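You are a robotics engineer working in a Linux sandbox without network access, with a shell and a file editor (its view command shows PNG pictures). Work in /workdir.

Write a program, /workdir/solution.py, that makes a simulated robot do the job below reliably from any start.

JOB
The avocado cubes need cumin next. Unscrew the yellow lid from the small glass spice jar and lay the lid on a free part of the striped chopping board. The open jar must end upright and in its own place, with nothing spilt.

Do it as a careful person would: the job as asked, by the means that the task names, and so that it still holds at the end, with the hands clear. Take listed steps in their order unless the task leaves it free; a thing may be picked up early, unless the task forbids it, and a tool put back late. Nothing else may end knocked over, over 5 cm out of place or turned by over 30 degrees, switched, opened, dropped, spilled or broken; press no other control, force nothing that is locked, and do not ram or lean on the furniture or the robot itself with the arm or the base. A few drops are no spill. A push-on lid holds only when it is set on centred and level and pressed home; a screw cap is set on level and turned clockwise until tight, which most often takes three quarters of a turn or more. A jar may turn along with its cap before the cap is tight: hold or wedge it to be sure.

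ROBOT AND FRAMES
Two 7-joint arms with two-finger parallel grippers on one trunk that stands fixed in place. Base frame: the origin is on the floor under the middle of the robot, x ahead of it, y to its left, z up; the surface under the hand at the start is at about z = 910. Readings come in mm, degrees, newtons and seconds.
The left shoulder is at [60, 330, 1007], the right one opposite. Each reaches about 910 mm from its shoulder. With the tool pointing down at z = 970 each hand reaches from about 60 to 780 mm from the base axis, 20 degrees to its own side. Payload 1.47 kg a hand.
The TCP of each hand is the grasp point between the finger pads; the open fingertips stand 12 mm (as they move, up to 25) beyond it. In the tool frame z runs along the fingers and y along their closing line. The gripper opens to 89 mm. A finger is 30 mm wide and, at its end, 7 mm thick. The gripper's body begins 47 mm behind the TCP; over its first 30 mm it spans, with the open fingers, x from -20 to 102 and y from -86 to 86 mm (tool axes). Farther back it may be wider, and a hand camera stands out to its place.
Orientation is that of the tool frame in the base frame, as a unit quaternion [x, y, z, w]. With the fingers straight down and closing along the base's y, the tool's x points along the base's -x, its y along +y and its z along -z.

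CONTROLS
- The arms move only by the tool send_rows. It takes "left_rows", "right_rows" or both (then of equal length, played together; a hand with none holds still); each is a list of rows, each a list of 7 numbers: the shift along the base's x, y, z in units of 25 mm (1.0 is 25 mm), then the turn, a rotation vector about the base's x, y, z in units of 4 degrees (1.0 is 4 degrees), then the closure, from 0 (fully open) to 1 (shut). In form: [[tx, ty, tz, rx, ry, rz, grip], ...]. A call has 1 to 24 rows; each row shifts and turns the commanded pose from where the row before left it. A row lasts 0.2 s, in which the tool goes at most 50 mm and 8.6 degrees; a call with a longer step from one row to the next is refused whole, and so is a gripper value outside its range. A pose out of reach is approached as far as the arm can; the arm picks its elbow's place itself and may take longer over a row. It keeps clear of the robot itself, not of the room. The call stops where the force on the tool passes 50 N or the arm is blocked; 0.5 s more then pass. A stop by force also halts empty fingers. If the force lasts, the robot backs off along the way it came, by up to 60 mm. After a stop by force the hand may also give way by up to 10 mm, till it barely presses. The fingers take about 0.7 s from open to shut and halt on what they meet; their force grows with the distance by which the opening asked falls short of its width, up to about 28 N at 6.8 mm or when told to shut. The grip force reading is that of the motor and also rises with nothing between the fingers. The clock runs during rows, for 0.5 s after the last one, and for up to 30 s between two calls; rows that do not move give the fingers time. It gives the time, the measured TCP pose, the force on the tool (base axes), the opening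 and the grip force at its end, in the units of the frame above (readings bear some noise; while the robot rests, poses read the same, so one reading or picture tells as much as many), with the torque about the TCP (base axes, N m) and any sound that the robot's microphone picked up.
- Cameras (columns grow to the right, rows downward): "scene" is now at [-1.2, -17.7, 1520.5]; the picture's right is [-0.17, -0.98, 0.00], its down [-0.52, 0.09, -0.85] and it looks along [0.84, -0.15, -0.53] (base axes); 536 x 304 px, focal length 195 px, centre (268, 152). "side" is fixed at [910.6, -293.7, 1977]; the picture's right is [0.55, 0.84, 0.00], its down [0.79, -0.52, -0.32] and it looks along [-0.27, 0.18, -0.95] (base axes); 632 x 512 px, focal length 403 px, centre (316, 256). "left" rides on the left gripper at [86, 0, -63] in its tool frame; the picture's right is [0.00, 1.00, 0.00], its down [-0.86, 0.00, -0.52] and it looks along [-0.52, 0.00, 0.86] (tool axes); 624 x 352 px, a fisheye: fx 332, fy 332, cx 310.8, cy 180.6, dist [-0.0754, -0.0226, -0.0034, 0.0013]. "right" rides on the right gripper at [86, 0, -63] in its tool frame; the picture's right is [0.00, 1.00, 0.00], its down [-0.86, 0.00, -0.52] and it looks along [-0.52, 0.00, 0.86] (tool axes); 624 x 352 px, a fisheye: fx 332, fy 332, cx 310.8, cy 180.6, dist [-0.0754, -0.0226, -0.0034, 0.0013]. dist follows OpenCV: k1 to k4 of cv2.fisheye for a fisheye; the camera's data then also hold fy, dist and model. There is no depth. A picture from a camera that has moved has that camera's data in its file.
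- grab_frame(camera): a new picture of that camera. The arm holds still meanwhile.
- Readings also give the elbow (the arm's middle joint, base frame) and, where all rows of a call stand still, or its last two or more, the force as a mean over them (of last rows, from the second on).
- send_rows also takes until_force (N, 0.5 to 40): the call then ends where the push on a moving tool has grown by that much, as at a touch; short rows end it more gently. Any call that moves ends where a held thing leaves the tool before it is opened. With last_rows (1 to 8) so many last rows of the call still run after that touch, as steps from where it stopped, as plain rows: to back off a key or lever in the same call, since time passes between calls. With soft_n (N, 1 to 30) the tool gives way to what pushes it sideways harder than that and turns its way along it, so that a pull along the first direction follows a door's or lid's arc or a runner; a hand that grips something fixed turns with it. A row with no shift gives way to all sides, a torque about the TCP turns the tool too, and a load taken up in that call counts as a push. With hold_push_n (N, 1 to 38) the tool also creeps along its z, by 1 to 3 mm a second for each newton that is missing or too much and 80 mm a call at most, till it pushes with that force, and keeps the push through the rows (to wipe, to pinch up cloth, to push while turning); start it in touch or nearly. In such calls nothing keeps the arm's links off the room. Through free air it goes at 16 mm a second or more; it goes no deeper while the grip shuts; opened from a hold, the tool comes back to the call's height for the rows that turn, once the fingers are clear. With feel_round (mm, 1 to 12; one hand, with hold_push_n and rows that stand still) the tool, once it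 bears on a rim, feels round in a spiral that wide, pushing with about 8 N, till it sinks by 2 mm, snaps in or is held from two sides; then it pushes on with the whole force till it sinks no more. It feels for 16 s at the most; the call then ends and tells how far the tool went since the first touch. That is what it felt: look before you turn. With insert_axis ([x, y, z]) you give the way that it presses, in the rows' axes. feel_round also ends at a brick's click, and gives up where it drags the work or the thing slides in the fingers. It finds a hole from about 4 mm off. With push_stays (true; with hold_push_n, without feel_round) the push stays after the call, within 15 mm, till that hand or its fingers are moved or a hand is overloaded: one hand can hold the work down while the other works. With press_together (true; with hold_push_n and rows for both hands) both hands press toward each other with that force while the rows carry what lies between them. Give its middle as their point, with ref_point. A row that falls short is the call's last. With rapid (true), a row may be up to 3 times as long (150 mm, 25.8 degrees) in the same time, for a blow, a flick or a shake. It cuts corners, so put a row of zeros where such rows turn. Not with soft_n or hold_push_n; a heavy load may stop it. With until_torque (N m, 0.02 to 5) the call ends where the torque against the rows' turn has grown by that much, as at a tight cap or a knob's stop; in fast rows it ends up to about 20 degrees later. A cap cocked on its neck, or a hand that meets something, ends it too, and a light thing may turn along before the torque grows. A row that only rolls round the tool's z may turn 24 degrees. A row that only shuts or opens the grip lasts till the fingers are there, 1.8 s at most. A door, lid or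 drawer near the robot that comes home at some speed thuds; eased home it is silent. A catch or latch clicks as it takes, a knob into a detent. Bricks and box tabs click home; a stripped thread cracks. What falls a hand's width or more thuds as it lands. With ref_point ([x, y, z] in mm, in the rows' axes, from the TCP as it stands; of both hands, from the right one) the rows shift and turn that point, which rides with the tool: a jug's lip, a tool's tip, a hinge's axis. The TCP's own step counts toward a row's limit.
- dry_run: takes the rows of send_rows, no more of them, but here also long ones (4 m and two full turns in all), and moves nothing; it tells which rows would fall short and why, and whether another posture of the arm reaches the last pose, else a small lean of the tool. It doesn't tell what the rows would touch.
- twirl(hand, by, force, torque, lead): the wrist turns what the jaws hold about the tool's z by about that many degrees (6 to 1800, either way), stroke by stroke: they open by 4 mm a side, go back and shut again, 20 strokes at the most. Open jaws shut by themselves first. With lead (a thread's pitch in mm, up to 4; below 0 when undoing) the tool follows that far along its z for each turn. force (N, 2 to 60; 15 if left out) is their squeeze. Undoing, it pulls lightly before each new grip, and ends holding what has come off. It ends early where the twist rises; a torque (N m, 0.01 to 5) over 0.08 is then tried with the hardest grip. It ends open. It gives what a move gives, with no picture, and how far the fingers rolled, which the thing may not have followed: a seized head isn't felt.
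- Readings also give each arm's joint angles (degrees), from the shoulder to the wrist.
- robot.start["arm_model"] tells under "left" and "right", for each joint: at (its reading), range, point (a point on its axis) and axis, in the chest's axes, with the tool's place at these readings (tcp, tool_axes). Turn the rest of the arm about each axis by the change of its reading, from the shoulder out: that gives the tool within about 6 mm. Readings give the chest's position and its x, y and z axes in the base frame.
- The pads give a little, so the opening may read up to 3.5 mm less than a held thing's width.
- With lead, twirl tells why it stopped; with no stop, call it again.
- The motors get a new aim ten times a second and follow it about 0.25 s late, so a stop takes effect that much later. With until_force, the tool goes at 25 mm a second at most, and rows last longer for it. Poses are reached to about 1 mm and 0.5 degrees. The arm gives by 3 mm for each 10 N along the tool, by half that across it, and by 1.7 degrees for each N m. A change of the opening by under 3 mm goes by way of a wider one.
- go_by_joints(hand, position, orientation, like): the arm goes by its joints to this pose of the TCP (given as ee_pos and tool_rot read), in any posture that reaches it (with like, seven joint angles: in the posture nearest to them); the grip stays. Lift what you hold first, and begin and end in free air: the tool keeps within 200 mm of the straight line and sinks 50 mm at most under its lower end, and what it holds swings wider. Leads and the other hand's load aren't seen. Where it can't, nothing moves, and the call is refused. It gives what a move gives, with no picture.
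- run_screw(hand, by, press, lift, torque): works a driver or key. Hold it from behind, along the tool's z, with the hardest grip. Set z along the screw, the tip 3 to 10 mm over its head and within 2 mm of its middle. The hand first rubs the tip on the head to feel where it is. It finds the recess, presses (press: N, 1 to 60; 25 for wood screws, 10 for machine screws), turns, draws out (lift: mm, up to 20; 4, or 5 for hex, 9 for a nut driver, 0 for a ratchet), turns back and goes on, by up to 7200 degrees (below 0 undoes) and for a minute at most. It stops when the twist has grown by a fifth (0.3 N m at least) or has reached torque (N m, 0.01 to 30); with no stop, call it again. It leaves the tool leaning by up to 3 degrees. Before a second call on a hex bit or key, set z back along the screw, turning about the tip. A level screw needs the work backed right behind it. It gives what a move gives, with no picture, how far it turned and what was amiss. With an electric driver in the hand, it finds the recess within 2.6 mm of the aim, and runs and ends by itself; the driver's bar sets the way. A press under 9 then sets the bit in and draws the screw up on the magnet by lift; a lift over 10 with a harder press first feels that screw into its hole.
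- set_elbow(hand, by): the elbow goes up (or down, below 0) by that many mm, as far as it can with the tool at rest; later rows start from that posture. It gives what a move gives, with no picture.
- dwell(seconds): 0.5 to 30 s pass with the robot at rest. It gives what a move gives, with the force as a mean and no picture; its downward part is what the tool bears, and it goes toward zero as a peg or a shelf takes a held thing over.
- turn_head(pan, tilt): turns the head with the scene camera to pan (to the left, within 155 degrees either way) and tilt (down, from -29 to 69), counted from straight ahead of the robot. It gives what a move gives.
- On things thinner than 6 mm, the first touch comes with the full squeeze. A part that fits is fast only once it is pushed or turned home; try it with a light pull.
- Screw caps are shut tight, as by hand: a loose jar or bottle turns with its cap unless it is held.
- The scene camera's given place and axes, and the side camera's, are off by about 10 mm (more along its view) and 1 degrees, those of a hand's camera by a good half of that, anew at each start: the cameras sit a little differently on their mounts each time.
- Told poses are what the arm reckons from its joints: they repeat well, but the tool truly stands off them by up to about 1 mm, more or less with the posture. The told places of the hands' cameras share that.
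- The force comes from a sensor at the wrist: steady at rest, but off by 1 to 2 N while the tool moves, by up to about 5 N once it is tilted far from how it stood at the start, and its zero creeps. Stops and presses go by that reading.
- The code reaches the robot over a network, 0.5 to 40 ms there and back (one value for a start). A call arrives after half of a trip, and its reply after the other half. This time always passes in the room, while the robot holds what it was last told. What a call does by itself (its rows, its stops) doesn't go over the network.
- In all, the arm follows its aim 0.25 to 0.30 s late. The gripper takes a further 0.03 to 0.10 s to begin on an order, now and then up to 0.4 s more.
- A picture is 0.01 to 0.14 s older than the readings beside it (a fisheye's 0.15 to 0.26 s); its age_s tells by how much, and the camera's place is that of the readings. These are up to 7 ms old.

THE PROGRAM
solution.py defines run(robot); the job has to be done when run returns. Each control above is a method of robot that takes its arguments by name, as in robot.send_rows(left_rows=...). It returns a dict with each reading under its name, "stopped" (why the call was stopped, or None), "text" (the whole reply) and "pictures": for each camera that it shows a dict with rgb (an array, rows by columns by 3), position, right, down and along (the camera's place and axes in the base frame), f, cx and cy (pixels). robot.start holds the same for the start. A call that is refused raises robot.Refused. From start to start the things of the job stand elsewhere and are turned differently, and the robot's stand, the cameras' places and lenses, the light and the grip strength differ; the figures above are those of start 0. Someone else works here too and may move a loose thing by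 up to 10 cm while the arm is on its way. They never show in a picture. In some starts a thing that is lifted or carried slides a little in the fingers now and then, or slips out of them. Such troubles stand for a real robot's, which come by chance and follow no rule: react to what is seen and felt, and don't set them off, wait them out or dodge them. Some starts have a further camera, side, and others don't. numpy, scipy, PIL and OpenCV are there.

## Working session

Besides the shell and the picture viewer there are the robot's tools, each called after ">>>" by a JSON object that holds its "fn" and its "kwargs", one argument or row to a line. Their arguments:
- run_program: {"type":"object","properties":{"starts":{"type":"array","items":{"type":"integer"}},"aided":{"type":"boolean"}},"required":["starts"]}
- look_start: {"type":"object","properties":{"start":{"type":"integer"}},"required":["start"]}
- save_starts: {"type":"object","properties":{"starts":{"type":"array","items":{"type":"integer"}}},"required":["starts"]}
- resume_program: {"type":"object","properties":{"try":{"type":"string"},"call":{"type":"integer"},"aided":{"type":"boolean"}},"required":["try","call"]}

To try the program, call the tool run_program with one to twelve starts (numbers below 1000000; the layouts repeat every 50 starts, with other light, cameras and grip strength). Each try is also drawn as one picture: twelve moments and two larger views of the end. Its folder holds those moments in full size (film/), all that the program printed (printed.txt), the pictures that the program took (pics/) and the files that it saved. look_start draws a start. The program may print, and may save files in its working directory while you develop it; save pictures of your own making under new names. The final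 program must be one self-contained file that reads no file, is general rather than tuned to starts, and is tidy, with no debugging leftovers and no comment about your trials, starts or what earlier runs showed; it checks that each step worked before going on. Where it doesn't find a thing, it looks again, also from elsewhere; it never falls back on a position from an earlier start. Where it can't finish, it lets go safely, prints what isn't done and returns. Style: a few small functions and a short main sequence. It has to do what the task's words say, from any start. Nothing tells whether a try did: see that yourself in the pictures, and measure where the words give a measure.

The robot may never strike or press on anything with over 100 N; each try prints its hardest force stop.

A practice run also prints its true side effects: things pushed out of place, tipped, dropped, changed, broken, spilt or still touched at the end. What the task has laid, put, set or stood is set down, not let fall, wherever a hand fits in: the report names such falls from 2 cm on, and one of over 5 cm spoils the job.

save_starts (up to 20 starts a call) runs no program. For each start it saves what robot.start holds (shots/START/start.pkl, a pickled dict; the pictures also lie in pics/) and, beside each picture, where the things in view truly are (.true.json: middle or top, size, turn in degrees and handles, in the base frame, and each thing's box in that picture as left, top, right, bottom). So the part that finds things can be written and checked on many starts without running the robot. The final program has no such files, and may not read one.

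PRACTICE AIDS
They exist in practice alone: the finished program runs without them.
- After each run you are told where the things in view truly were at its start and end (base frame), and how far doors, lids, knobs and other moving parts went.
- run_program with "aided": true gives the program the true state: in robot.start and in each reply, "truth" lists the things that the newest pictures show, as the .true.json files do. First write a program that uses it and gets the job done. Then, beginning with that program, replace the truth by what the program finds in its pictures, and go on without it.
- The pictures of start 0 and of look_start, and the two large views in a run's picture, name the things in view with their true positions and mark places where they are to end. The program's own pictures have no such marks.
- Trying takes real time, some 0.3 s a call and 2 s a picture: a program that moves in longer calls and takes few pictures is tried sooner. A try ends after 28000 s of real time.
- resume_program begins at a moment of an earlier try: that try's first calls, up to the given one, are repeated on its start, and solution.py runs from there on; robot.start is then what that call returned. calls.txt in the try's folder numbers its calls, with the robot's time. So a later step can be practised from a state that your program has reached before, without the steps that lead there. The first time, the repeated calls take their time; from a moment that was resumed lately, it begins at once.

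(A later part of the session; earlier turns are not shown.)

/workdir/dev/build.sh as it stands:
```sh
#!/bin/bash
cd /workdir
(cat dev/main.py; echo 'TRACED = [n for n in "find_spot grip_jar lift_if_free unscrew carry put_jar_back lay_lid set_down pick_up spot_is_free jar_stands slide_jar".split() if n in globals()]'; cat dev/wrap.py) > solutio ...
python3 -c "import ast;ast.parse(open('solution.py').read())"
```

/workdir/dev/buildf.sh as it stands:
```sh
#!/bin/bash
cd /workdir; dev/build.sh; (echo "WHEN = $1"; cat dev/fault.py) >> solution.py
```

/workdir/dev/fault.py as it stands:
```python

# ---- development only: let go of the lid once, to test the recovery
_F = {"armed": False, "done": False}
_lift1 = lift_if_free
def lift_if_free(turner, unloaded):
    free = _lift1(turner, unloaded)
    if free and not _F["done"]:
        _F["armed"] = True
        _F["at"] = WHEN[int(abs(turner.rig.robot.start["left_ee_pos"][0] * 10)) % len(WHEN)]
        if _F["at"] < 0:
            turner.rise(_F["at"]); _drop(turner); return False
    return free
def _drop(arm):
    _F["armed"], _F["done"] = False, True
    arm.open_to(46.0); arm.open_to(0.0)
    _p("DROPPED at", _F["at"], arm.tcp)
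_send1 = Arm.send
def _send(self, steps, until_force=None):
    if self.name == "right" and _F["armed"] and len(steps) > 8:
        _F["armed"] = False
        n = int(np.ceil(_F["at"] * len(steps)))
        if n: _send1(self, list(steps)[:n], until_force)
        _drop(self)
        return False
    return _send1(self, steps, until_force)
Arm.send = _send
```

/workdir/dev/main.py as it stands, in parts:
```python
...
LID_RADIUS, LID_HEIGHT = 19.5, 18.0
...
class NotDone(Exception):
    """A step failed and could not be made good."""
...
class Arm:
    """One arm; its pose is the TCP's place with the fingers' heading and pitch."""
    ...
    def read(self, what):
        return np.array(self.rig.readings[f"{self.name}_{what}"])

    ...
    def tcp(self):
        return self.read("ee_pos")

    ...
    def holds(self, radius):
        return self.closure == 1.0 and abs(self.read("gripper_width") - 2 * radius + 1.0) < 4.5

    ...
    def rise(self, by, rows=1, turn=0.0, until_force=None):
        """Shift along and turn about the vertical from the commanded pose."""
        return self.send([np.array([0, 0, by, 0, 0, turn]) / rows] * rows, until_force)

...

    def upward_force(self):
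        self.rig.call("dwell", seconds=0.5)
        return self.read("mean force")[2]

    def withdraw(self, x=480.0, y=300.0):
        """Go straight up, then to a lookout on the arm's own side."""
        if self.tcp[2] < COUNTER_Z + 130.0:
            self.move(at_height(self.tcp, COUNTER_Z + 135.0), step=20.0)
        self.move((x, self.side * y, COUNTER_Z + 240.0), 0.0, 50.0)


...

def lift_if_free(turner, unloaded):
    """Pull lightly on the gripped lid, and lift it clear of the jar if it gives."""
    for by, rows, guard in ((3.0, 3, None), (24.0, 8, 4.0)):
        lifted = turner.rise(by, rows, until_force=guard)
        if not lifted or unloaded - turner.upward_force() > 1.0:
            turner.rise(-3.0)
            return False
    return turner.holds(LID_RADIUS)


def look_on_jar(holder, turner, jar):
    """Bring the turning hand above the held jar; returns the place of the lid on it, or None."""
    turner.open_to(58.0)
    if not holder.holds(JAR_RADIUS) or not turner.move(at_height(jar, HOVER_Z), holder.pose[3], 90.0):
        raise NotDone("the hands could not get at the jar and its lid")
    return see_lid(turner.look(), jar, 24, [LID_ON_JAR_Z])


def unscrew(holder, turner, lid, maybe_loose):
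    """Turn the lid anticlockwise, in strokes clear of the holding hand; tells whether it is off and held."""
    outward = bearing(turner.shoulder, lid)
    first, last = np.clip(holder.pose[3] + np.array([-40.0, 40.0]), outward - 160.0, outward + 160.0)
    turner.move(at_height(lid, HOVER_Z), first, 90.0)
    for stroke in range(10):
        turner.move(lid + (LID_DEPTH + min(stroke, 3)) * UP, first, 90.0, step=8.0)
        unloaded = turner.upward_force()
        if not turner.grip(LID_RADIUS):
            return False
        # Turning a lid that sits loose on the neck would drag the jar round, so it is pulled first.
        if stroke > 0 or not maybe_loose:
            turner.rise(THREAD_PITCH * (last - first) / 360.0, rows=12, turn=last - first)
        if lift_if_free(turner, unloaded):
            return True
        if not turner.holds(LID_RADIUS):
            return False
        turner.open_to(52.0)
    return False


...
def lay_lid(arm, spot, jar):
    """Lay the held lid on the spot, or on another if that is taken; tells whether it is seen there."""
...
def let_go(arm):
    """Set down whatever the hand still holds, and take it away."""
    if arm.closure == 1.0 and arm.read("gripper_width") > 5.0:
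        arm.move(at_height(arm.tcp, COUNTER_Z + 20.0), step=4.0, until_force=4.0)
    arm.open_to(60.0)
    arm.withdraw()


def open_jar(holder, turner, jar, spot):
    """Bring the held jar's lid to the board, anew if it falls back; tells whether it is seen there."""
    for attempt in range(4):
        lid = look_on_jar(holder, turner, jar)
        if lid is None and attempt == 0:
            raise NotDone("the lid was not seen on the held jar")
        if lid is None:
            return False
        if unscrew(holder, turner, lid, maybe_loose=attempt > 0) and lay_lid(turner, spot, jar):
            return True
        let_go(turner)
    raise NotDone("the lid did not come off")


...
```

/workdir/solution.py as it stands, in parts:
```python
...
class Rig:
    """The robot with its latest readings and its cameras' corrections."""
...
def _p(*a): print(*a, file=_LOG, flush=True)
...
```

>>> {"fn": "run_program", "kwargs": {
  "starts": [1,11,17,19,10],
  "aided": true
}}

```text
start 1: the program ran to its end; ended at 269 s after 177 calls; force stops 0; side effects: none; picture: runs/024_start1/film.png
truly, at the start (base frame, mm): jar of cumin middle [665.0, 63.0, 960.0], turned 11.0 degrees; chopping board top [847.0, -285.0, 935.0], turned -90.0 degrees; lid middle [665.0, 63.0, 1004.0], turned 11.0 degrees; black phone middle [628.0, -304.0, 914.0], turned -85.0 degrees; scored avocado cube middle [742.0, -109.0, 953.0], turned 103.0 degrees; scored avocado cube middle [747.0, -130.0, 956.0], turned 103.0 degrees; scored avocado cube middle [744.0, -86.0, 951.0], turned 103.0 degrees; scored avocado cube middle [761.0, -148.0, 960.0], turned 103.0 degrees; scored avocado cube middle [755.0, -60.0, 950.0], turned 103.0 degrees; scored avocado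 cube middle [765.0, -106.0, 950.0], turned 103.0 degrees; big avocado half middle [764.0, -103.0, 955.0], turned 103.0 degrees; scored avocado cube middle [770.0, -129.0, 952.0], turned 103.0 degrees
truly, at the end (base frame, mm): jar of cumin middle [668.0, 62.0, 960.0], turned 77.0 degrees; chopping board top [847.0, -285.0, 935.0], turned -90.0 degrees; black phone middle [628.0, -304.0, 914.0], turned -85.0 degrees; potato masher middle [510.0, 520.0, 940.0], turned -90.0 degrees; lid middle [669.0, 178.0, 919.0], turned 91.0 degrees; fork middle [590.0, 520.0, 921.0], turned -90.0 degrees; steel measuring spoon middle [645.0, 520.0, 919.0], turned -90.0 degrees; scored avocado cube middle [780.0, -341.0, 948.0], turned -177.0 degrees; scored avocado cube middle [781.0, -363.0, 952.0], turned -177.0 degrees; scored avocado cube middle [747.0, -130.0, 956.0], turned 103.0 degrees; scored avocado cube middle [788.0, -224.0, 956.0], turned 97.0 degrees; scored avocado cube middle [761.0, -148.0, 960.0], turned 103.0 degrees; scored avocado cube middle [800.0, -241.0, 959.0], turned 97.0 degrees; scored avocado cube middle [742.0, -109.0, 953.0], turned 103.0 degrees; scored avocado cube middle [802.0, -340.0, 947.0], turned -177.0 degrees; scored avocado cube middle [803.0, -363.0, 952.0], turned -177.0 degrees
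truly, parts that move: third worktop cupboard drawer slides from 0 (shut) to 340 (open) mm: 0 at the start, 0 to 0 on the way, 0 at the end
Not done: the lid does not lie on the board.

start 11: the program ran to its end; ended at 177 s after 115 calls; force stops 0; side effects: none; picture: runs/024_start11/film.png
truly, at the start (base frame, mm): jar of cumin middle [450.0, 122.0, 960.0], turned 180.0 degrees; chopping board top [897.0, -185.0, 935.0], turned -90.0 degrees; lid middle [450.0, 122.0, 1004.0], turned 180.0 degrees; black phone middle [678.0, -204.0, 914.0], turned -85.0 degrees
truly, at the end (base frame, mm): jar of cumin middle [450.0, 123.0, 960.0], turned -180.0 degrees; chopping board top [897.0, -185.0, 935.0], turned -90.0 degrees; black phone middle [678.0, -204.0, 914.0], turned -85.0 degrees; potato masher middle [560.0, 620.0, 940.0], turned -90.0 degrees; lid middle [784.0, -332.0, 944.0], turned 126.0 degrees; fork middle [640.0, 620.0, 921.0], turned -90.0 degrees; fourth worktop cupboard drawer middle [485.0, -320.0, 761.0], slid to 0.0 (shut 0.0, open 340.0); scored avocado cube middle [831.0, -263.0, 952.0], turned -177.0 degrees; scored avocado cube middle [830.0, -241.0, 948.0], turned -177.0 degrees; steel measuring spoon middle [695.0, 620.0, 919.0], turned -90.0 degrees; scored avocado cube middle [853.0, -263.0, 952.0], turned -177.0 degrees; small avocado half middle [850.0, -250.0, 950.0], turned -177.0 degrees; scored avocado cube middle [852.0, -240.0, 947.0], turned -177.0 degrees; third worktop cupboard drawer middle [485.0, 160.0, 761.0], slid to 0.0 (shut 0.0, open 340.0); dab of avocado pulp middle [822.0, 174.0, 938.0], turned -90.0 degrees; scored avocado cube middle [872.0, -259.0, 953.0], turned -177.0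 degrees
truly, parts that move: fourth worktop cupboard drawer slides from 0 (shut) to 340 (open) mm: 0 at the start, 0 to 0 on the way, 0 at the end; third worktop cupboard drawer slides from 0 (shut) to 340 (open) mm: 0 at the start, 0 to 0 on the way, 0 at the end
Done: the jar stands open and its lid lies on the board.

start 17: the program ran to its end; ended at 134 s after 90 calls; force stops 0; side effects: none; picture: runs/024_start17/film.png
truly, at the start (base frame, mm): jar of cumin middle [386.0, 74.0, 960.0], turned 91.0 degrees; chopping board top [847.0, -235.0, 935.0], turned -90.0 degrees; lid middle [386.0, 74.0, 1004.0], turned 91.0 degrees; black phone middle [628.0, -254.0, 914.0], turned -85.0 degrees
truly, at the end (base frame, mm): jar of cumin middle [388.0, 74.0, 960.0], turned 92.0 degrees; chopping board top [847.0, -235.0, 935.0], turned -90.0 degrees; black phone middle [628.0, -254.0, 914.0], turned -85.0 degrees; lid middle [741.0, -375.0, 944.0], turned 150.0 degrees; potato masher middle [510.0, 570.0, 940.0], turned -90.0 degrees; fork middle [590.0, 570.0, 921.0], turned -90.0 degrees; scored avocado cube middle [781.0, -313.0, 952.0], turned -177.0 degrees; scored avocado cube middle [780.0, -291.0, 948.0], turned -177.0 degrees; scored avocado cube middle [803.0, -313.0, 952.0], turned -177.0 degrees; small avocado half middle [800.0, -300.0, 950.0], turned -177.0 degrees; scored avocado cube middle [802.0, -290.0, 947.0], turned -177.0 degrees; steel measuring spoon middle [645.0, 570.0, 919.0], turned -90.0 degrees; scored avocado cube middle [788.0, -174.0, 956.0], turned 97.0 degrees; scored avocado cube middle [800.0, -191.0, 959.0], turned 97.0 degrees; scored avocado cube middle [822.0, -309.0, 953.0], turned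 -177.0 degrees; scored avocado cube middle [822.0, -289.0, 950.0], turned -177.0 degrees
truly, parts that move: fourth worktop cupboard drawer slides from 0 (shut) to 340 (open) mm: 0 at the start, 0 to 0 on the way, 0 at the end; third worktop cupboard drawer slides from 0 (shut) to 340 (open) mm: 0 at the start, 0 to 0 on the way, 0 at the end
Done: the jar stands open and its lid lies on the board.

start 19: the program ran to its end; ended at 165 s after 109 calls; force stops 0; side effects: none; picture: runs/024_start19/film.png
truly, at the start (base frame, mm): jar of cumin middle [582.0, 169.0, 960.0], turned -10.0 degrees; chopping board top [847.0, -235.0, 935.0], turned -90.0 degrees; lid middle [582.0, 169.0, 1004.0], turned -10.0 degrees; black phone middle [628.0, -254.0, 914.0], turned -85.0 degrees; third worktop cupboard drawer middle [435.0, 110.0, 761.0], slid to 0.0 (shut 0.0, open 340.0)
truly, at the end (base frame, mm): jar of cumin middle [581.0, 168.0, 960.0], turned -9.0 degrees; chopping board top [847.0, -235.0, 935.0], turned -90.0 degrees; black phone middle [628.0, -254.0, 914.0], turned -85.0 degrees; lid middle [736.0, -369.0, 944.0], turned 103.0 degrees; potato masher middle [510.0, 570.0, 940.0], turned -90.0 degrees; fork middle [590.0, 570.0, 921.0], turned -90.0 degrees; scored avocado cube middle [781.0, -313.0, 952.0], turned -177.0 degrees; scored avocado cube middle [780.0, -291.0, 948.0], turned -177.0 degrees; scored avocado cube middle [803.0, -313.0, 952.0], turned -177.0 degrees; small avocado half middle [800.0, -300.0, 950.0], turned -177.0 degrees; scored avocado cube middle [802.0, -290.0, 947.0], turned -177.0 degrees; steel measuring spoon middle [645.0, 570.0, 919.0], turned -90.0 degrees; scored avocado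 cube middle [788.0, -174.0, 956.0], turned 97.0 degrees; scored avocado cube middle [800.0, -191.0, 959.0], turned 97.0 degrees; scored avocado cube middle [822.0, -309.0, 953.0], turned -177.0 degrees; scored avocado cube middle [822.0, -289.0, 950.0], turned -177.0 degrees
truly, parts that move: third worktop cupboard drawer slides from 0 (shut) to 340 (open) mm: 0 at the start, 0 to 0 on the way, 0 at the end; fourth worktop cupboard drawer slides from 0 (shut) to 340 (open) mm: 0 at the start, 0 to 0 on the way, 0 at the end
Done: the jar stands open and its lid lies on the board.

start 10: the program ran to its end; ended at 144 s after 100 calls; force stops 0; side effects: none; picture: runs/024_start10/film.png
truly, at the start (base frame, mm): jar of cumin middle [385.0, -59.0, 960.0], turned -170.0 degrees; chopping board top [847.0, -185.0, 935.0], turned -90.0 degrees; lid middle [385.0, -59.0, 1004.0], turned -170.0 degrees; black phone middle [628.0, -204.0, 914.0], turned -85.0 degrees; third worktop cupboard drawer middle [435.0, 160.0, 761.0], slid to 0.0 (shut 0.0, open 340.0); scored avocado cube middle [742.0, -9.0, 953.0], turned 103.0 degrees; scored avocado cube middle [744.0, 14.0, 951.0], turned 103.0 degrees; scored avocado cube middle [755.0, 40.0, 950.0], turned 103.0 degrees; scored avocado cube middle [747.0, -30.0, 956.0], turned 103.0 degrees
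truly, at the end (base frame, mm): jar of cumin middle [385.0, -59.0, 960.0], turned -170.0 degrees; chopping board top [847.0, -185.0, 935.0], turned -90.0 degrees; black phone middle [628.0, -204.0, 914.0], turned -85.0 degrees; lid middle [732.0, -334.0, 944.0], turned 141.0 degrees; scored avocado cube middle [781.0, -263.0, 952.0], turned -177.0 degrees; scored avocado cube middle [780.0, -241.0, 948.0], turned -177.0 degrees; scored avocado cube middle [803.0, -263.0, 952.0], turned -177.0 degrees; dab of avocado pulp middle [772.0, 174.0, 938.0], turned -90.0 degrees; small avocado half middle [800.0, -250.0, 950.0], turned -177.0 degrees; potato masher middle [510.0, 620.0, 940.0], turned -90.0 degrees; scored avocado cube middle [802.0, -240.0, 947.0], turned -177.0 degrees; fourth worktop cupboard drawer middle [435.0, -320.0, 761.0], slid to 0.0 (shut 0.0, open 340.0); fork middle [590.0, 620.0, 921.0], turned -90.0 degrees; scored avocado cube middle [822.0, -259.0, 953.0], turned -177.0 degrees; avocado cube middle [805.0, 210.0, 940.0], turned -99.0 degrees; scored avocado cube middle [822.0, -239.0, 950.0], turned -177.0 degrees
truly, parts that move: third worktop cupboard drawer slides from 0 (shut) to 340 (open) mm: 0 at the start, 0 to 0 on the way, 0 at the end; fourth worktop cupboard drawer slides from 0 (shut) to 340 (open) mm: 0 at the start, 0 to 0 on the way, 0 at the end
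Done: the jar stands open and its lid lies on the board.
```

```bash
cd /workdir && for s in 1 11; do echo == $s; sed -n '/DROPPED/,$p' runs/024_start$s/log.txt | grep -v "^carry\|^spot\|^set_down\| 440 \|^jar_st" | cut -c1-135 | head -18; done
```

```text
== 1
DROPPED at 0.0 [ 586.5    8.1 1051.8]
lay_lid t=93 -> False | right [ 586.5    8.1 1051.8  -18.6   89.7] w0.0 F[ 0.3  0.1 -0.4] q[ 23  34  17  56 -10  90  56]
  fit 8 right 24 [ 585.7   15.  1004. ] c=0.90 err [-1.3  8.  -8. ] tilt 19
lift_if_free t=110 -> False | right [ 586.1   15.1 1021.6  -98.8   90.1] w38.9 F[-0.8 -0.3 -0.1] q[ 22  34  18  62 -10  85 137]
  ! 121.0 ['right_rows'] ['stopped in row 6 (right hand): the force on the tool changed by as much as was asked; the comma']
lift_if_free t=122 -> False | right [ 586.    14.9 1045.3  -18.6   89.2] w15.5 F[-0.1 -1.9 12. ] q[ 16  36  32  58 -18  90  60]
unscrew t=122 -> False | left [580.6  21.6 952.7 -58.3  15.1] w42.2 F[2.2 3.5 0.3] q[  12   12   10  127  124   44 -147]
  ! 122.9 ['right_rows'] ['stopped in row 3 (right hand): the force on the tool changed by as much as was asked; the comma']
  fit 9 right 24 [ 594.7   32.2 1004. ] c=0.43 err [ 0.7 11.2 -6. ] tilt 51
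unscrew t=137 -> False | left [579.3  18.6 953.3 -58.8  14.8] w41.4 F[-0.1 -2.5  0. ] q[  12   12   10  127  124   44 -147]
  fit 10 right 24 [ 583.1   16.5 1004. ] c=0.07 err [ -85.9 -161.4   85. ] tilt 0
slide_jar t=157 -> [ 664.7   62.2 1004. ] | left [660.7  73.9 955.4 -58.3  15.1] w41.4 F[ 0.8  1.1 -1.8] q[   7   21    6  114  112   4
put_jar_back t=164 -> True | left [ 479.8  299.3 1150.     0.1   50.1] w75.8 F[0.3 0.6 0.1] q[-31 -45  26 137  30  47 -18]
  fit 15 right 60 [669.1 174.1 929. ] c=0.20 err [ 0.1 -3.9 10. ] tilt 0
pick_up t=178 -> False | right [ 624.    63.4 1070.    67.    80.4] w62.5 F[-0.5 -0.1  0.2] q[ 31  52  10  25  -3  95 -31]
  fit 19 right 60 [668.8 172.2 944. ] c=0.25 err [-0.2 -5.8 25. ] tilt 0
pick_up t=194 -> False | right [ 626.6   58.1 1071.8   64.4   80.5] w62.5 F[-0.1  0.   0. ] q[ 31  54   8  20  -2  98 -30]
  fit 23 right 60 [669.5 174.4 929. ] c=0.24 err [ 0.5 -3.6 10. ] tilt 0
== 11
DROPPED at 0.0 [ 458.   121.9 1051.5]
lay_lid t=117 -> False | right [ 458.   121.9 1051.5  -23.4   89.8] w0.0 F[ 0.5 -0.5  0.2] q[ 29  29  30  67 -14  87  80]
  fit 8 right 24 [ 463.6  101.7 1004. ] c=0.06 err [ 6.6 28.7 85. ] tilt 0
slide_jar t=132 -> [ 450.8  118.6 1004. ] | left [446.4 128.  953.6 -63.1  15.1] w42.5 F[ 1.2 -0.3  0.7] q[  -4  -14   10  158  108   6
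put_jar_back t=139 -> True | left [ 480.5  300.2 1150.     0.    49.8] w76.0 F[0.2 0.  0.5] q[-47 -52  35 135  45  54 -29]
  fit 13 right 60 [458.1  73.6 919. ] c=0.77 err [1.1 0.6 0. ] tilt 0
  fit 14 right 60 [459.9  72.2 919. ] c=0.82 err [ 2.9 -0.8  0. ] tilt 0
pick_up t=159 -> True | right [460.1  72.5 935.5 -84.2  89.9] w38.8 F[ 0.2 -0.6 -0.1] q[ 12  25  40  96 -17  66 141]
  ! 170.8 ['right_rows'] ['stopped in row 8 (right hand): the force on the tool changed by as much as was asked; the comma']
  fit 16 right 40 [ 784.8 -330.7  944. ] c=0.82 err [0.8 1.3 0. ] tilt 0
lay_lid t=173 -> True | right [ 766.4 -330.5 1021.9   -0.4   77.1] w53.5 F[ 0.1 -0.9  0. ] q[-18  45  37  53 -28  76  11]
```

```bash
cd /workdir && head -14 runs/024_start11/log.txt | cut -c1-150; python3 - <<'E'
s=open('dev/main.py').read()
old=s[s.index('    for attempt in range(4):\n        lid = look_on_jar'):s.index('    raise NotDone("the lid did not come off")')]
new='''    lid = look_on_jar(holder, turner, jar)
    if lid is None:
        raise NotDone("the lid was not seen on the held jar")
    for attempt in range(4):
        if unscrew(holder, turner, lid, maybe_loose=attempt > 0) and lay_lid(turner, spot, jar):
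            return True
        let_go(turner)
        if look_on_jar(holder, turner, jar) is None:
            return False
'''
s=s.replace(old,new)
open('dev/main.py','w').write(s)
E
python3 - <<'E'
import glob,re,numpy as np
rows={'left':[],'right':[],'scene':[]}
for f in glob.glob('/workdir/runs/0[12][0-9]_*/log.txt'):
    for l in open(f):
        m=re.match(r'  fit \d+ (\w+) 440 \[(.*?)\] c=([\d.]+) err \[(.*?)\]',l)
        if m and float(m[3])>0.6:
            e=np.array(m[4].split(),float); rows[m[1]].append(np.hypot(*e[:2]))
for k,v in rows.items(): print(k,len(v),np.percentile(v,[50,90,100]).round(1), sorted(np.round(v))[-5:])
E
```

```text
find_spot t=8 -> [ 784. -330.  935.] | right [ 639.1 -300.7 1151.4   -0.    50. ] w88.8 F[-1.  -0.2  0.6] q[ 22  -8 -17 112  -8  36   9]
  fit 3 right 440 [ 448.7  122.1 1004. ] c=0.75 err [-1.3  0.1  0. ] tilt 0
  fit 3 left 440 [ 450.6  120.6 1004. ] c=0.47 err [ 0.6 -1.4  0. ] tilt 0
  fit 3 scene 440 [ 452.9  120.  1004. ] c=0.69 err [ 2.9 -2.   0. ] tilt 0
  joints 25.1 [399.2, 219.8, 1092.8] [ -16.  -43.   -3.  158.   78.   75. -112.] [-96.0, 289.0, 1257.1]
  fit 4 left 60 [ 449.2  119.2 1004. ] c=0.65 err [-0.8 -2.8  0. ] tilt 0
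  fit 5 left 60 [ 448.9  120.8 1004. ] c=0.88 err [-1.1 -1.2  0. ] tilt 0
  fit 6 left 60 [ 450.8  118.6 1004. ] c=0.64 err [ 0.8 -3.4  0. ] tilt 0
grip_jar t=31 -> [ 450.8  118.6 1004. ] | left [446.7 127.6 953.3 -63.2  15. ] w42.5 F[ 0.1 -0.2  0.4] q[  -4  -14   10  157  108   61 -143]
slide_jar t=31 -> [ 450.8  118.6 1004. ] | left [446.7 127.6 953.3 -63.2  15. ] w42.5 F[ 0.1 -0.2  0.4] q[  -4  -14   10  157  108   61 -143]
  fit 7 right 24 [ 451.8  123.4 1004. ] c=0.92 err [0.8 1.4 0. ] tilt 0
lift_if_free t=48 -> False | right [ 450.3  123.5 1022.9  -23.    90.1] w38.8 F[-4.4 -2.7  2.7] q[ 28  28  31  74 -14  82  80]
lift_if_free t=60 -> False | right [ 450.7  123.8 1022.8  -23.3   90.3] w38.8 F[-4.2 -1.9  1.4] q[ 28  29  31  73 -14  83  81]
lift_if_free t=73 -> False | right [ 450.6  124.  1023.8  -23.5   90.1] w38.8 F[-5.6 -1.5  1.1] q[ 27  28  31  74 -14  82  81]
left 70 [ 5.1  9.6 28.1] [np.float64(12.0), np.float64(13.0), np.float64(14.0), np.float64(17.0), np.float64(28.0)]
right 76 [ 5.4 14.6 20.3] [np.float64(17.0), np.float64(17.0), np.float64(19.0), np.float64(20.0), np.float64(20.0)]
scene 96 [ 17.4  32.2 107.3] [np.float64(34.0), np.float64(36.0), np.float64(38.0), np.float64(39.0), np.float64(107.0)]
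```

```bash
cd /workdir && sed -n '15,22p' runs/024_start11/log.txt | cut -c1-150; grep -h "scene 440" runs/0[12]*/log.txt | awk '{print}' | python3 -c "
import sys,re,numpy as np
for l in sys.stdin:
    m=re.search(r'c=([\d.]+) err \[(.*?)\]',l)
    if m and float(m[1])>0.5 and np.hypot(*np.array(m[2].split(),float)[:2])>45: print(l.strip())
"; grep -c "^lift_if" runs/01[6-8]*/log.txt | cut -d: -f2 | sort | uniq -c
```

```text
lift_if_free t=85 -> False | right [ 451.6  124.6 1024.7  -23.1   90.2] w38.8 F[-6.2 -2.2  1.3] q[ 28  29  31  73 -14  82  80]
lift_if_free t=99 -> False | right [ 451.9  124.  1024.8  -23.4   89.8] w38.8 F[-7.1 -1.5  1.3] q[ 28  28  31  73 -14  82  81]
lift_if_free t=115 -> True | right [ 458.1  121.9 1051.5  -23.4   89.8] w38.8 F[-0.1 -0.7  0.3] q[ 29  29  30  67 -14  87  80]
unscrew t=115 -> True | left [448.1 128.  953.2 -63.   14.8] w42.5 F[ 2.2 -0.7  4.7] q[  -4  -14   10  157  109   61 -144]
  ! 115.7 ['right_rows'] ['heard: thud']
DROPPED at 0.0 [ 458.   121.9 1051.5]
carry t=117 -> False | right [ 458.   121.9 1051.5  -23.4   89.8] w0.0 F[ 0.5 -0.5  0.2] q[ 29  29  30  67 -14  87  80]
lay_lid t=117 -> False | right [ 458.   121.9 1051.5  -23.4   89.8] w0.0 F[ 0.5 -0.5  0.2] q[ 29  29  30  67 -14  87  80]
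fit 11 scene 440 [ 744.2 -157.4  944. ] c=0.62 err [ 94.2 -51.4  25. ] tilt 180
     26 4
```

```bash
cd /workdir && cat > dev/verbose.py <<'E'

_call1 = Rig.call
def _callv(self, control, **kw):
    _call1(self, control, **kw); r = self.readings
    if 30 < r["t"] and ("right_rows" in kw or control == "dwell"):
        rows = np.array(kw.get("right_rows", [[0] * 7]))
        _p("   v %.1f" % r["t"], control[:5], "sum", rows[:, :3].sum(0) * 25, "%.0f" % (rows[:, 5].sum() * 4), "g%.1f" % rows[-1, 6], "tcp", np.array(r["right_ee_pos"]), "w", r["right_gripper_width"], "F", np.array(r["right_contact_force"]), "Tz %.2f" % r["right_torque"][2])
Rig.call = _callv
E
dev/build.sh; cat dev/verbose.py >> solution.py
```

```text
(no output)
```

>>> {"fn": "run_program", "kwargs": {
  "starts": [11],
  "aided": true
}}

```text
start 11: the program ran to its end; ended at 125 s after 83 calls; force stops 0; side effects: none; picture: runs/025_start11/film.png
truly, at the start (base frame, mm): jar of cumin middle [450.0, 122.0, 960.0], turned 180.0 degrees; chopping board top [897.0, -185.0, 935.0], turned -90.0 degrees; lid middle [450.0, 122.0, 1004.0], turned 180.0 degrees; black phone middle [678.0, -204.0, 914.0], turned -85.0 degrees
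truly, at the end (base frame, mm): jar of cumin middle [451.0, 123.0, 960.0], turned -180.0 degrees; chopping board top [897.0, -185.0, 935.0], turned -90.0 degrees; black phone middle [678.0, -204.0, 914.0], turned -85.0 degrees; lid middle [786.0, -330.0, 944.0], turned -120.0 degrees; fourth worktop cupboard drawer middle [485.0, -320.0, 761.0], slid to 0.0 (shut 0.0, open 340.0); potato masher middle [560.0, 620.0, 940.0], turned -90.0 degrees; scored avocado cube middle [831.0, -263.0, 952.0], turned -177.0 degrees; scored avocado cube middle [830.0, -241.0, 948.0], turned -177.0 degrees; fork middle [640.0, 620.0, 921.0], turned -90.0 degrees; third worktop cupboard drawer middle [485.0, 160.0, 761.0], slid to 0.0 (shut 0.0, open 340.0); dab of avocado pulp middle [822.0, 174.0, 938.0], turned -90.0 degrees; scored avocado cube middle [853.0, -263.0, 952.0], turned -177.0 degrees; small avocado half middle [850.0, -250.0, 950.0], turned -177.0 degrees; scored avocado cube middle [852.0, -240.0, 947.0], turned -177.0 degrees; scored avocado cube middle [872.0, -259.0, 953.0], turned -177.0 degrees; steel measuring spoon middle [695.0, 620.0, 919.0], turned -90.0 degrees
truly, parts that move: fourth worktop cupboard drawer slides from 0 (shut) to 340 (open) mm: 0 at the start, 0 to 0 on the way, 0 at the end; third worktop cupboard drawer slides from 0 (shut) to 340 (open) mm: 0 at the start, 0 to 0 on the way, 0 at the end
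Done: the jar stands open and its lid lies on the board.
```

```bash
cd /workdir && grep "^   v \|fit 7" runs/025_start11/log.txt | cut -c1-140 | sed -n '2,44p'
```

```text
   v 35.6 send_ sum [-27.7 417.2 -93.1] -63 g0.3 tcp [ 453.   117.2 1056. ] w 58.0 F [ 0.  -0.2  0. ] Tz 0.01
  fit 7 right 24 [ 452.5  122.  1004. ] c=0.94 err [2.5 0.  0. ] tilt 0
   v 37.4 send_ sum [-0.5  4.8  1. ] -40 g0.3 tcp [ 452.   122.2 1058.2] w 58.0 F [ 0.4 -0.3  0.1] Tz -0.01
   v 39.0 send_ sum [  0.5  -0.2 -37.2] -0 g0.3 tcp [ 452.8  121.4 1020.9] w 58.0 F [ 0.5 -0.1  0.3] Tz 0.00
   v 40.0 dwell sum [0 0 0] 0 g0.0 tcp [ 452.6  121.6 1020.9] w 58.0 F [ 0.  -0.1  0. ] Tz 0.00
   v 41.5 send_ sum [0. 0. 0.] 0 g1.0 tcp [ 451.2  122.4 1021.3] w 38.5 F [-2.  -1.4  1.5] Tz 0.00
   v 44.5 send_ sum [0. 0. 1.] 80 g1.0 tcp [ 451.7  122.6 1022.1] w 38.5 F [-3.  -0.2  0.4] Tz -0.03
   v 45.7 send_ sum [0. 0. 3.] 0 g1.0 tcp [ 451.8  122.6 1022.1] w 38.5 F [-2.3  0.6 -2.6] Tz -0.02
   v 46.7 dwell sum [0 0 0] 0 g0.0 tcp [ 451.9  122.6 1022.1] w 38.5 F [-2.3  0.6 -2.7] Tz -0.02
   v 47.5 send_ sum [ 0.  0. -3.] 0 g1.0 tcp [ 451.9  122.6 1022.1] w 38.5 F [-3.1 -0.3 -0.5] Tz -0.02
   v 48.5 send_ sum [0. 0. 0.] 0 g0.4 tcp [ 452.7  122.4 1021.6] w 51.5 F [0.2 0.1 0. ] Tz 0.00
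   v 51.5 send_ sum [-0.2 -0.4  0.4] -80 g0.4 tcp [ 452.4  121.7 1022.6] w 51.5 F [ 0.4 -0.1 -0.2] Tz 0.01
   v 52.5 dwell sum [0 0 0] 0 g0.0 tcp [ 452.4  121.6 1022.4] w 51.5 F [ 0.5  0.  -0.3] Tz 0.01
   v 53.7 send_ sum [0. 0. 0.] 0 g1.0 tcp [ 451.6  122.1 1022.6] w 38.8 F [-2.3 -1.5  1.6] Tz 0.01
   v 56.8 send_ sum [0. 0. 1.] 80 g1.0 tcp [ 452.1  122.3 1023.4] w 38.8 F [-2.5 -0.1  0.6] Tz -0.03
   v 57.9 send_ sum [0. 0. 3.] 0 g1.0 tcp [ 451.9  122.2 1023.4] w 38.8 F [-0.6  0.4 -4.5] Tz 0.00
   v 59.0 dwell sum [0 0 0] 0 g0.0 tcp [ 451.9  122.3 1023.4] w 38.8 F [-0.8 -0.1 -5.7] Tz -0.01
   v 59.8 send_ sum [ 0.  0. -3.] 0 g1.0 tcp [ 452.2  122.5 1023.4] w 38.8 F [-2.6 -1.  -2.7] Tz -0.02
   v 60.7 send_ sum [0. 0. 0.] 0 g0.4 tcp [ 452.7  121.7 1023.5] w 51.5 F [-0.2 -0.2 -0.4] Tz 0.00
   v 63.7 send_ sum [-0.2  0.3 -0.5] -80 g0.4 tcp [ 452.6  122.  1023.3] w 51.5 F [-0.4 -0.1  0.4] Tz 0.00
   v 64.8 dwell sum [0 0 0] 0 g0.0 tcp [ 452.5  122.1 1023. ] w 51.5 F [ 0.1 -0.2  0.1] Tz -0.01
   v 66.3 send_ sum [0. 0. 0.] 0 g1.0 tcp [ 451.7  122.6 1023.3] w 38.8 F [-2.5 -0.4  0. ] Tz -0.01
   v 69.2 send_ sum [0. 0. 1.] 80 g1.0 tcp [ 451.8  122.5 1024.1] w 38.8 F [-2.6 -0.2  0.5] Tz -0.05
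   v 70.4 send_ sum [0. 0. 3.] 0 g1.0 tcp [ 451.9  122.5 1024.1] w 38.8 F [-2.2  0.3 -3.2] Tz -0.04
   v 71.5 dwell sum [0 0 0] 0 g0.0 tcp [ 451.9  122.5 1024.1] w 38.8 F [-2.2  0.1 -3.6] Tz -0.04
   v 72.2 send_ sum [ 0.  0. -3.] 0 g1.0 tcp [ 451.9  122.5 1024.1] w 38.8 F [-3.3 -0.9  0.6] Tz -0.04
   v 73.2 send_ sum [0. 0. 0.] 0 g0.4 tcp [ 452.7  122.5 1024. ] w 51.5 F [ 0.3 -0.2  0.2] Tz 0.00
   v 76.3 send_ sum [-0.2 -0.5  0. ] -80 g0.4 tcp [ 452.2  122.  1023.7] w 51.5 F [ 0.3 -1.   0. ] Tz 0.00
   v 77.3 dwell sum [0 0 0] 0 g0.0 tcp [ 452.4  122.7 1023.6] w 52.0 F [ 0.2 -0.6  0.5] Tz 0.01
   v 78.3 send_ sum [0. 0. 0.] 0 g1.0 tcp [ 451.4  122.6 1024. ] w 38.8 F [-1.4  1.2  0.2] Tz -0.01
   v 81.3 send_ sum [0. 0. 1.] 80 g1.0 tcp [ 451.8  122.6 1025.1] w 38.8 F [-2.4 -0.5  0.2] Tz 0.00
   v 82.5 send_ sum [0. 0. 3.] 0 g1.0 tcp [ 452.4  122.7 1027.4] w 38.8 F [-1.7 -0.1 -1. ] Tz 0.01
   v 83.5 dwell sum [0 0 0] 0 g0.0 tcp [ 452.5  122.7 1027.8] w 38.8 F [-1.9 -0.4 -0.7] Tz 0.01
   v 84.3 send_ sum [ 0.  0. -3.] 0 g1.0 tcp [ 452.2  122.4 1025.9] w 38.8 F [-2.  -0.3  0.1] Tz 0.01
   v 85.3 send_ sum [0. 0. 0.] 0 g0.4 tcp [ 452.3  122.2 1025.2] w 52.0 F [ 0.1 -0.8  0. ] Tz 0.01
   v 88.2 send_ sum [ 0.2 -0.2 -1.2] -80 g0.4 tcp [ 452.7  122.  1024.4] w 52.0 F [ 0.  -0.6  0.2] Tz 0.00
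   v 89.3 dwell sum [0 0 0] 0 g0.0 tcp [ 452.6  122.  1024.3] w 52.0 F [ 0.  -0.4  0.2] Tz 0.00
   v 91.0 send_ sum [0. 0. 0.] 0 g1.0 tcp [ 452.   122.3 1024.3] w 38.8 F [-2.4 -0.8  0.2] Tz 0.00
   v 94.0 send_ sum [0. 0. 1.] 80 g1.0 tcp [ 452.2  122.4 1025.3] w 38.8 F [-1.8 -0.7  0.2] Tz 0.00
   v 95.2 send_ sum [0. 0. 3.] 0 g1.0 tcp [ 452.4  122.1 1028.2] w 38.8 F [-1.  -0.1 -0.4] Tz 0.01
   v 96.2 dwell sum [0 0 0] 0 g0.0 tcp [ 452.4  122.2 1028.2] w 38.8 F [-0.8 -0.7  0.1] Tz 0.00
   v 98.4 send_ sum [ 0.  0. 24.] 0 g1.0 tcp [ 452.2  121.9 1052.4] w 38.8 F [ 0.1 -0.4  0.1] Tz -0.01
   v 99.4 dwell sum [0 0 0] 0 g0.0 tcp [ 452.1  121.9 1052.3] w 38.8 F [ 0.4 -0.6  0.2] Tz -0.01
```

```bash
cd /workdir && python3 - <<'E'
s=open('dev/main.py').read()
old=s[s.index('def lift_if_free'):s.index('def look_on_jar')]
new='''def lift_if_free(turner):
    """Pull lightly on the gripped lid, and lift it clear of the jar if it gives."""
    height = turner.tcp[2]
    turner.rise(4.0, rows=3)
    if turner.tcp[2] > height + 2.0 and turner.rise(23.0, rows=8, until_force=4.0):
        return turner.holds(LID_RADIUS)
    turner.rise(-4.0)
    return False


'''
s=s.replace(old,new)
s=s.replace('''        unloaded = turner.upward_force()
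''','').replace('lift_if_free(turner, unloaded)','lift_if_free(turner)')
old=s[s.index('    def upward_force'):s.index('    def withdraw')]
s=s.replace(old,'')
open('dev/main.py','w').write(s)
f=open('dev/fault.py').read().replace('turner, unloaded','turner')
open('dev/fault.py','w').write(f)
E
cat > dev/verbose.py <<'E'

_rise1 = Arm.rise
def _risev(self, by, **kw):
    z = self.tcp[2]; out = _rise1(self, by, **kw)
    if by == 4.0: _p("   pull %.1f" % (self.tcp[2] - z), self.read("contact_force"), "left", self.rig.left.read("contact_force"))
    return out
Arm.rise = _risev
E
dev/build.sh; cat dev/verbose.py >> solution.py; grep -n "upward_force\|unloaded" dev/main.py
```

```text
(no output)
```

>>> {"fn": "run_program", "kwargs": {
  "starts": [11,13,111,113,101,108],
  "aided": true
}}

```text
start 11: the program ran to its end; ended at 104 s after 66 calls; force stops 0; side effects: none; picture: runs/026_start11/film.png
truly, at the start (base frame, mm): jar of cumin middle [450.0, 122.0, 960.0], turned 180.0 degrees; chopping board top [897.0, -185.0, 935.0], turned -90.0 degrees; lid middle [450.0, 122.0, 1004.0], turned 180.0 degrees; black phone middle [678.0, -204.0, 914.0], turned -85.0 degrees
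truly, at the end (base frame, mm): jar of cumin middle [451.0, 122.0, 960.0], turned -179.0 degrees; chopping board top [897.0, -185.0, 935.0], turned -90.0 degrees; black phone middle [678.0, -204.0, 914.0], turned -85.0 degrees; lid middle [785.0, -330.0, 944.0], turned 164.0 degrees; fourth worktop cupboard drawer middle [485.0, -320.0, 761.0], slid to 0.0 (shut 0.0, open 340.0); potato masher middle [560.0, 620.0, 940.0], turned -90.0 degrees; scored avocado cube middle [831.0, -263.0, 952.0], turned -177.0 degrees; scored avocado cube middle [830.0, -241.0, 948.0], turned -177.0 degrees; fork middle [640.0, 620.0, 921.0], turned -90.0 degrees; third worktop cupboard drawer middle [485.0, 160.0, 761.0], slid to 0.0 (shut 0.0, open 340.0); dab of avocado pulp middle [822.0, 174.0, 938.0], turned -90.0 degrees; scored avocado cube middle [853.0, -263.0, 952.0], turned -177.0 degrees; small avocado half middle [850.0, -250.0, 950.0], turned -177.0 degrees; scored avocado cube middle [852.0, -240.0, 947.0], turned -177.0 degrees; scored avocado cube middle [872.0, -259.0, 953.0], turned -177.0 degrees; avocado cube middle [855.0, 210.0, 940.0], turned -99.0 degrees
truly, parts that move: fourth worktop cupboard drawer slides from 0 (shut) to 340 (open) mm: 0 at the start, 0 to 0 on the way, 0 at the end; third worktop cupboard drawer slides from 0 (shut) to 340 (open) mm: 0 at the start, 0 to 0 on the way, 0 at the end
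Done: the jar stands open and its lid lies on the board.

start 13: the program ran to its end; ended at 103 s after 65 calls; force stops 0; side effects: none; picture: runs/026_start13/film.png
truly, at the start (base frame, mm): jar of cumin middle [512.0, -232.0, 960.0], turned 37.0 degrees; chopping board top [847.0, -185.0, 935.0], turned -90.0 degrees; lid middle [512.0, -232.0, 1004.0], turned 37.0 degrees
truly, at the end (base frame, mm): jar of cumin middle [513.0, -232.0, 960.0], turned 38.0 degrees; chopping board top [847.0, -185.0, 935.0], turned -90.0 degrees; black phone middle [628.0, -204.0, 914.0], turned -85.0 degrees; lid middle [732.0, -331.0, 944.0], turned 44.0 degrees; scored avocado cube middle [781.0, -262.0, 952.0], turned -177.0 degrees; scored avocado cube middle [780.0, -241.0, 948.0], turned -177.0 degrees; scored avocado cube middle [803.0, -263.0, 952.0], turned -177.0 degrees; dab of avocado pulp middle [772.0, 174.0, 938.0], turned -90.0 degrees; small avocado half middle [800.0, -250.0, 950.0], turned -177.0 degrees; potato masher middle [510.0, 620.0, 940.0], turned -90.0 degrees; scored avocado cube middle [802.0, -240.0, 947.0], turned -177.0 degrees; fourth worktop cupboard drawer middle [435.0, -320.0, 761.0], slid to 0.0 (shut 0.0, open 340.0); fork middle [590.0, 620.0, 921.0], turned -90.0 degrees; scored avocado cube middle [822.0, -259.0, 953.0], turned -177.0 degrees; avocado cube middle [805.0, 210.0, 940.0], turned -99.0 degrees; scored avocado cube middle [822.0, -239.0, 950.0], turned -177.0 degrees
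truly, parts that move: fourth worktop cupboard drawer slides from 0 (shut) to 340 (open) mm: 0 at the start, 0 to 0 on the way, 0 at the end; third worktop cupboard drawer slides from 0 (shut) to 340 (open) mm: 0 at the start, 0 to 0 on the way, 0 at the end
Done: the jar stands open and its lid lies on the board.

start 111: the program ran to its end; ended at 138 s after 89 calls; force stops 0; side effects: none; picture: runs/026_start111/film.png
truly, at the start (base frame, mm): jar of cumin middle [450.0, 122.0, 960.0], turned 180.0 degrees; chopping board top [897.0, -185.0, 935.0], turned -90.0 degrees; lid middle [450.0, 122.0, 1004.0], turned 180.0 degrees; black phone middle [678.0, -204.0, 914.0], turned -85.0 degrees
truly, at the end (base frame, mm): jar of cumin middle [450.0, 120.0, 960.0], turned 179.0 degrees; chopping board top [897.0, -185.0, 935.0], turned -90.0 degrees; black phone middle [678.0, -204.0, 914.0], turned -85.0 degrees; lid middle [785.0, -330.0, 944.0], turned 121.0 degrees; fourth worktop cupboard drawer middle [485.0, -320.0, 761.0], slid to 0.0 (shut 0.0, open 340.0); potato masher middle [560.0, 620.0, 940.0], turned -90.0 degrees; scored avocado cube middle [831.0, -263.0, 952.0], turned -177.0 degrees; scored avocado cube middle [830.0, -241.0, 948.0], turned -177.0 degrees; fork middle [640.0, 620.0, 921.0], turned -90.0 degrees; third worktop cupboard drawer middle [485.0, 160.0, 761.0], slid to 0.0 (shut 0.0, open 340.0); dab of avocado pulp middle [822.0, 174.0, 938.0], turned -90.0 degrees; scored avocado cube middle [853.0, -263.0, 952.0], turned -177.0 degrees; small avocado half middle [850.0, -250.0, 950.0], turned -177.0 degrees; scored avocado cube middle [852.0, -240.0, 947.0], turned -177.0 degrees; scored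 avocado cube middle [872.0, -259.0, 953.0], turned -177.0 degrees; avocado cube middle [855.0, 210.0, 940.0], turned -99.0 degrees
truly, parts that move: third worktop cupboard drawer slides from 0 (shut) to 340 (open) mm: 0 at the start, 0 to 0 on the way, 0 at the end; fourth worktop cupboard drawer slides from 0 (shut) to 340 (open) mm: 0 at the start, 0 to 0 on the way, 0 at the end
Done: the jar stands open and its lid lies on the board.

start 113: the program ran to its end; ended at 100 s after 65 calls; force stops 0; side effects: none; picture: runs/026_start113/film.png
truly, at the start (base frame, mm): jar of cumin middle [512.0, -232.0, 960.0], turned 37.0 degrees; chopping board top [847.0, -185.0, 935.0], turned -90.0 degrees; lid middle [512.0, -232.0, 1004.0], turned 37.0 degrees; black phone middle [628.0, -204.0, 914.0], turned -85.0 degrees; fourth worktop cupboard drawer middle [435.0, -320.0, 761.0], slid to 0.0 (shut 0.0, open 340.0)
truly, at the end (base frame, mm): jar of cumin middle [511.0, -232.0, 960.0], turned 37.0 degrees; chopping board top [847.0, -185.0, 935.0], turned -90.0 degrees; black phone middle [628.0, -204.0, 914.0], turned -85.0 degrees; lid middle [737.0, -331.0, 944.0], turned 48.0 degrees; scored avocado cube middle [781.0, -262.0, 952.0], turned -177.0 degrees; scored avocado cube middle [780.0, -241.0, 948.0], turned -177.0 degrees; scored avocado cube middle [803.0, -263.0, 952.0], turned -177.0 degrees; small avocado half middle [800.0, -250.0, 950.0], turned -177.0 degrees; scored avocado cube middle [802.0, -240.0, 947.0], turned -177.0 degrees; potato masher middle [510.0, 620.0, 940.0], turned -90.0 degrees; fourth worktop cupboard drawer middle [435.0, -320.0, 761.0], slid to 0.0 (shut 0.0, open 340.0); fork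 middle [590.0, 620.0, 921.0], turned -90.0 degrees; scored avocado cube middle [822.0, -259.0, 953.0], turned -177.0 degrees; scored avocado cube middle [822.0, -239.0, 950.0], turned -177.0 degrees; scored avocado cube middle [824.0, -316.0, 949.0], turned 53.0 degrees; scored avocado cube middle [788.0, -124.0, 956.0], turned 97.0 degrees
truly, parts that move: fourth worktop cupboard drawer slides from 0 (shut) to 340 (open) mm: 0 at the start, 0 to 0 on the way, 0 at the end; third worktop cupboard drawer slides from 0 (shut) to 340 (open) mm: 0 at the start, 0 to 0 on the way, 0 at the end
Done: the jar stands open and its lid lies on the board.

start 101: the program ran to its end; ended at 111 s after 67 calls; force stops 0; side effects: none; picture: runs/026_start101/film.png
truly, at the start (base frame, mm): jar of cumin middle [665.0, 63.0, 960.0], turned 11.0 degrees; chopping board top [847.0, -285.0, 935.0], turned -90.0 degrees; lid middle [665.0, 63.0, 1004.0], turned 11.0 degrees; black phone middle [628.0, -304.0, 914.0], turned -85.0 degrees; potato masher middle [510.0, 520.0, 940.0], turned -90.0 degrees
truly, at the end (base frame, mm): jar of cumin middle [664.0, 62.0, 960.0], turned 12.0 degrees; chopping board top [847.0, -285.0, 935.0], turned -90.0 degrees; black phone middle [628.0, -304.0, 914.0], turned -85.0 degrees; potato masher middle [510.0, 520.0, 940.0], turned -90.0 degrees; fork middle [590.0, 520.0, 921.0], turned -90.0 degrees; lid middle [737.0, -300.0, 944.0], turned -7.0 degrees; steel measuring spoon middle [645.0, 520.0, 919.0], turned -90.0 degrees; scored avocado cube middle [780.0, -341.0, 948.0], turned -177.0 degrees; scored avocado cube middle [781.0, -363.0, 952.0], turned -177.0 degrees; scored avocado cube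 middle [747.0, -130.0, 956.0], turned 103.0 degrees; scored avocado cube middle [788.0, -224.0, 956.0], turned 97.0 degrees; scored avocado cube middle [761.0, -148.0, 960.0], turned 103.0 degrees; scored avocado cube middle [800.0, -241.0, 959.0], turned 97.0 degrees; scored avocado cube middle [742.0, -109.0, 953.0], turned 103.0 degrees; scored avocado cube middle [802.0, -340.0, 947.0], turned -177.0 degrees; scored avocado cube middle [803.0, -363.0, 952.0], turned -177.0 degrees
truly, parts that move: third worktop cupboard drawer slides from 0 (shut) to 340 (open) mm: 0 at the start, 0 to 0 on the way, 0 at the end
Done: the jar stands open and its lid lies on the board.

start 108: the program ran to its end; ended at 104 s after 67 calls; force stops 0; side effects: none; picture: runs/026_start108/film.png
truly, at the start (base frame, mm): jar of cumin middle [527.0, 135.0, 960.0], turned 118.0 degrees; chopping board top [847.0, -285.0, 935.0], turned -90.0 degrees; lid middle [527.0, 135.0, 1004.0], turned 118.0 degrees; black phone middle [628.0, -304.0, 914.0], turned -85.0 degrees; scored avocado cube middle [742.0, -109.0, 953.0], turned 103.0 degrees; scored avocado cube middle [747.0, -130.0, 956.0], turned 103.0 degrees; scored avocado cube middle [744.0, -86.0, 951.0], turned 103.0 degrees; potato masher middle [510.0, 520.0, 940.0], turned -90.0 degrees; scored avocado cube middle [761.0, -148.0, 960.0], turned 103.0 degrees; scored avocado cube middle [755.0, -60.0, 950.0], turned 103.0 degrees; scored avocado cube middle [765.0, -106.0, 950.0], turned 103.0 degrees; big avocado half middle [764.0, -103.0, 955.0], turned 103.0 degrees
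truly, at the end (base frame, mm): jar of cumin middle [529.0, 136.0, 960.0], turned 117.0 degrees; chopping board top [847.0, -285.0, 935.0], turned -90.0 degrees; black phone middle [628.0, -304.0, 914.0], turned -85.0 degrees; potato masher middle [510.0, 520.0, 940.0], turned -90.0 degrees; fork middle [590.0, 520.0, 921.0], turned -90.0 degrees; lid middle [737.0, -302.0, 944.0], turned 98.0 degrees; steel measuring spoon middle [645.0, 520.0, 919.0], turned -90.0 degrees; scored avocado cube middle [780.0, -341.0, 948.0], turned -177.0 degrees; scored avocado cube middle [781.0, -363.0, 952.0], turned -177.0 degrees; scored avocado cube middle [747.0, -130.0, 956.0], turned 103.0 degrees; scored avocado cube middle [788.0, -224.0, 956.0], turned 97.0 degrees; scored avocado cube middle [761.0, -148.0, 960.0], turned 103.0 degrees; scored avocado cube middle [800.0, -241.0, 959.0], turned 97.0 degrees; scored avocado cube middle [742.0, -109.0, 953.0], turned 103.0 degrees; scored avocado cube middle [802.0, -340.0, 947.0], turned -177.0 degrees; scored avocado cube middle [803.0, -363.0, 952.0], turned -177.0 degrees
truly, parts that move: third worktop cupboard drawer slides from 0 (shut) to 340 (open) mm: 0 at the start, 0 to 0 on the way, 0 at the end
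Done: the jar stands open and its lid lies on the board.
```

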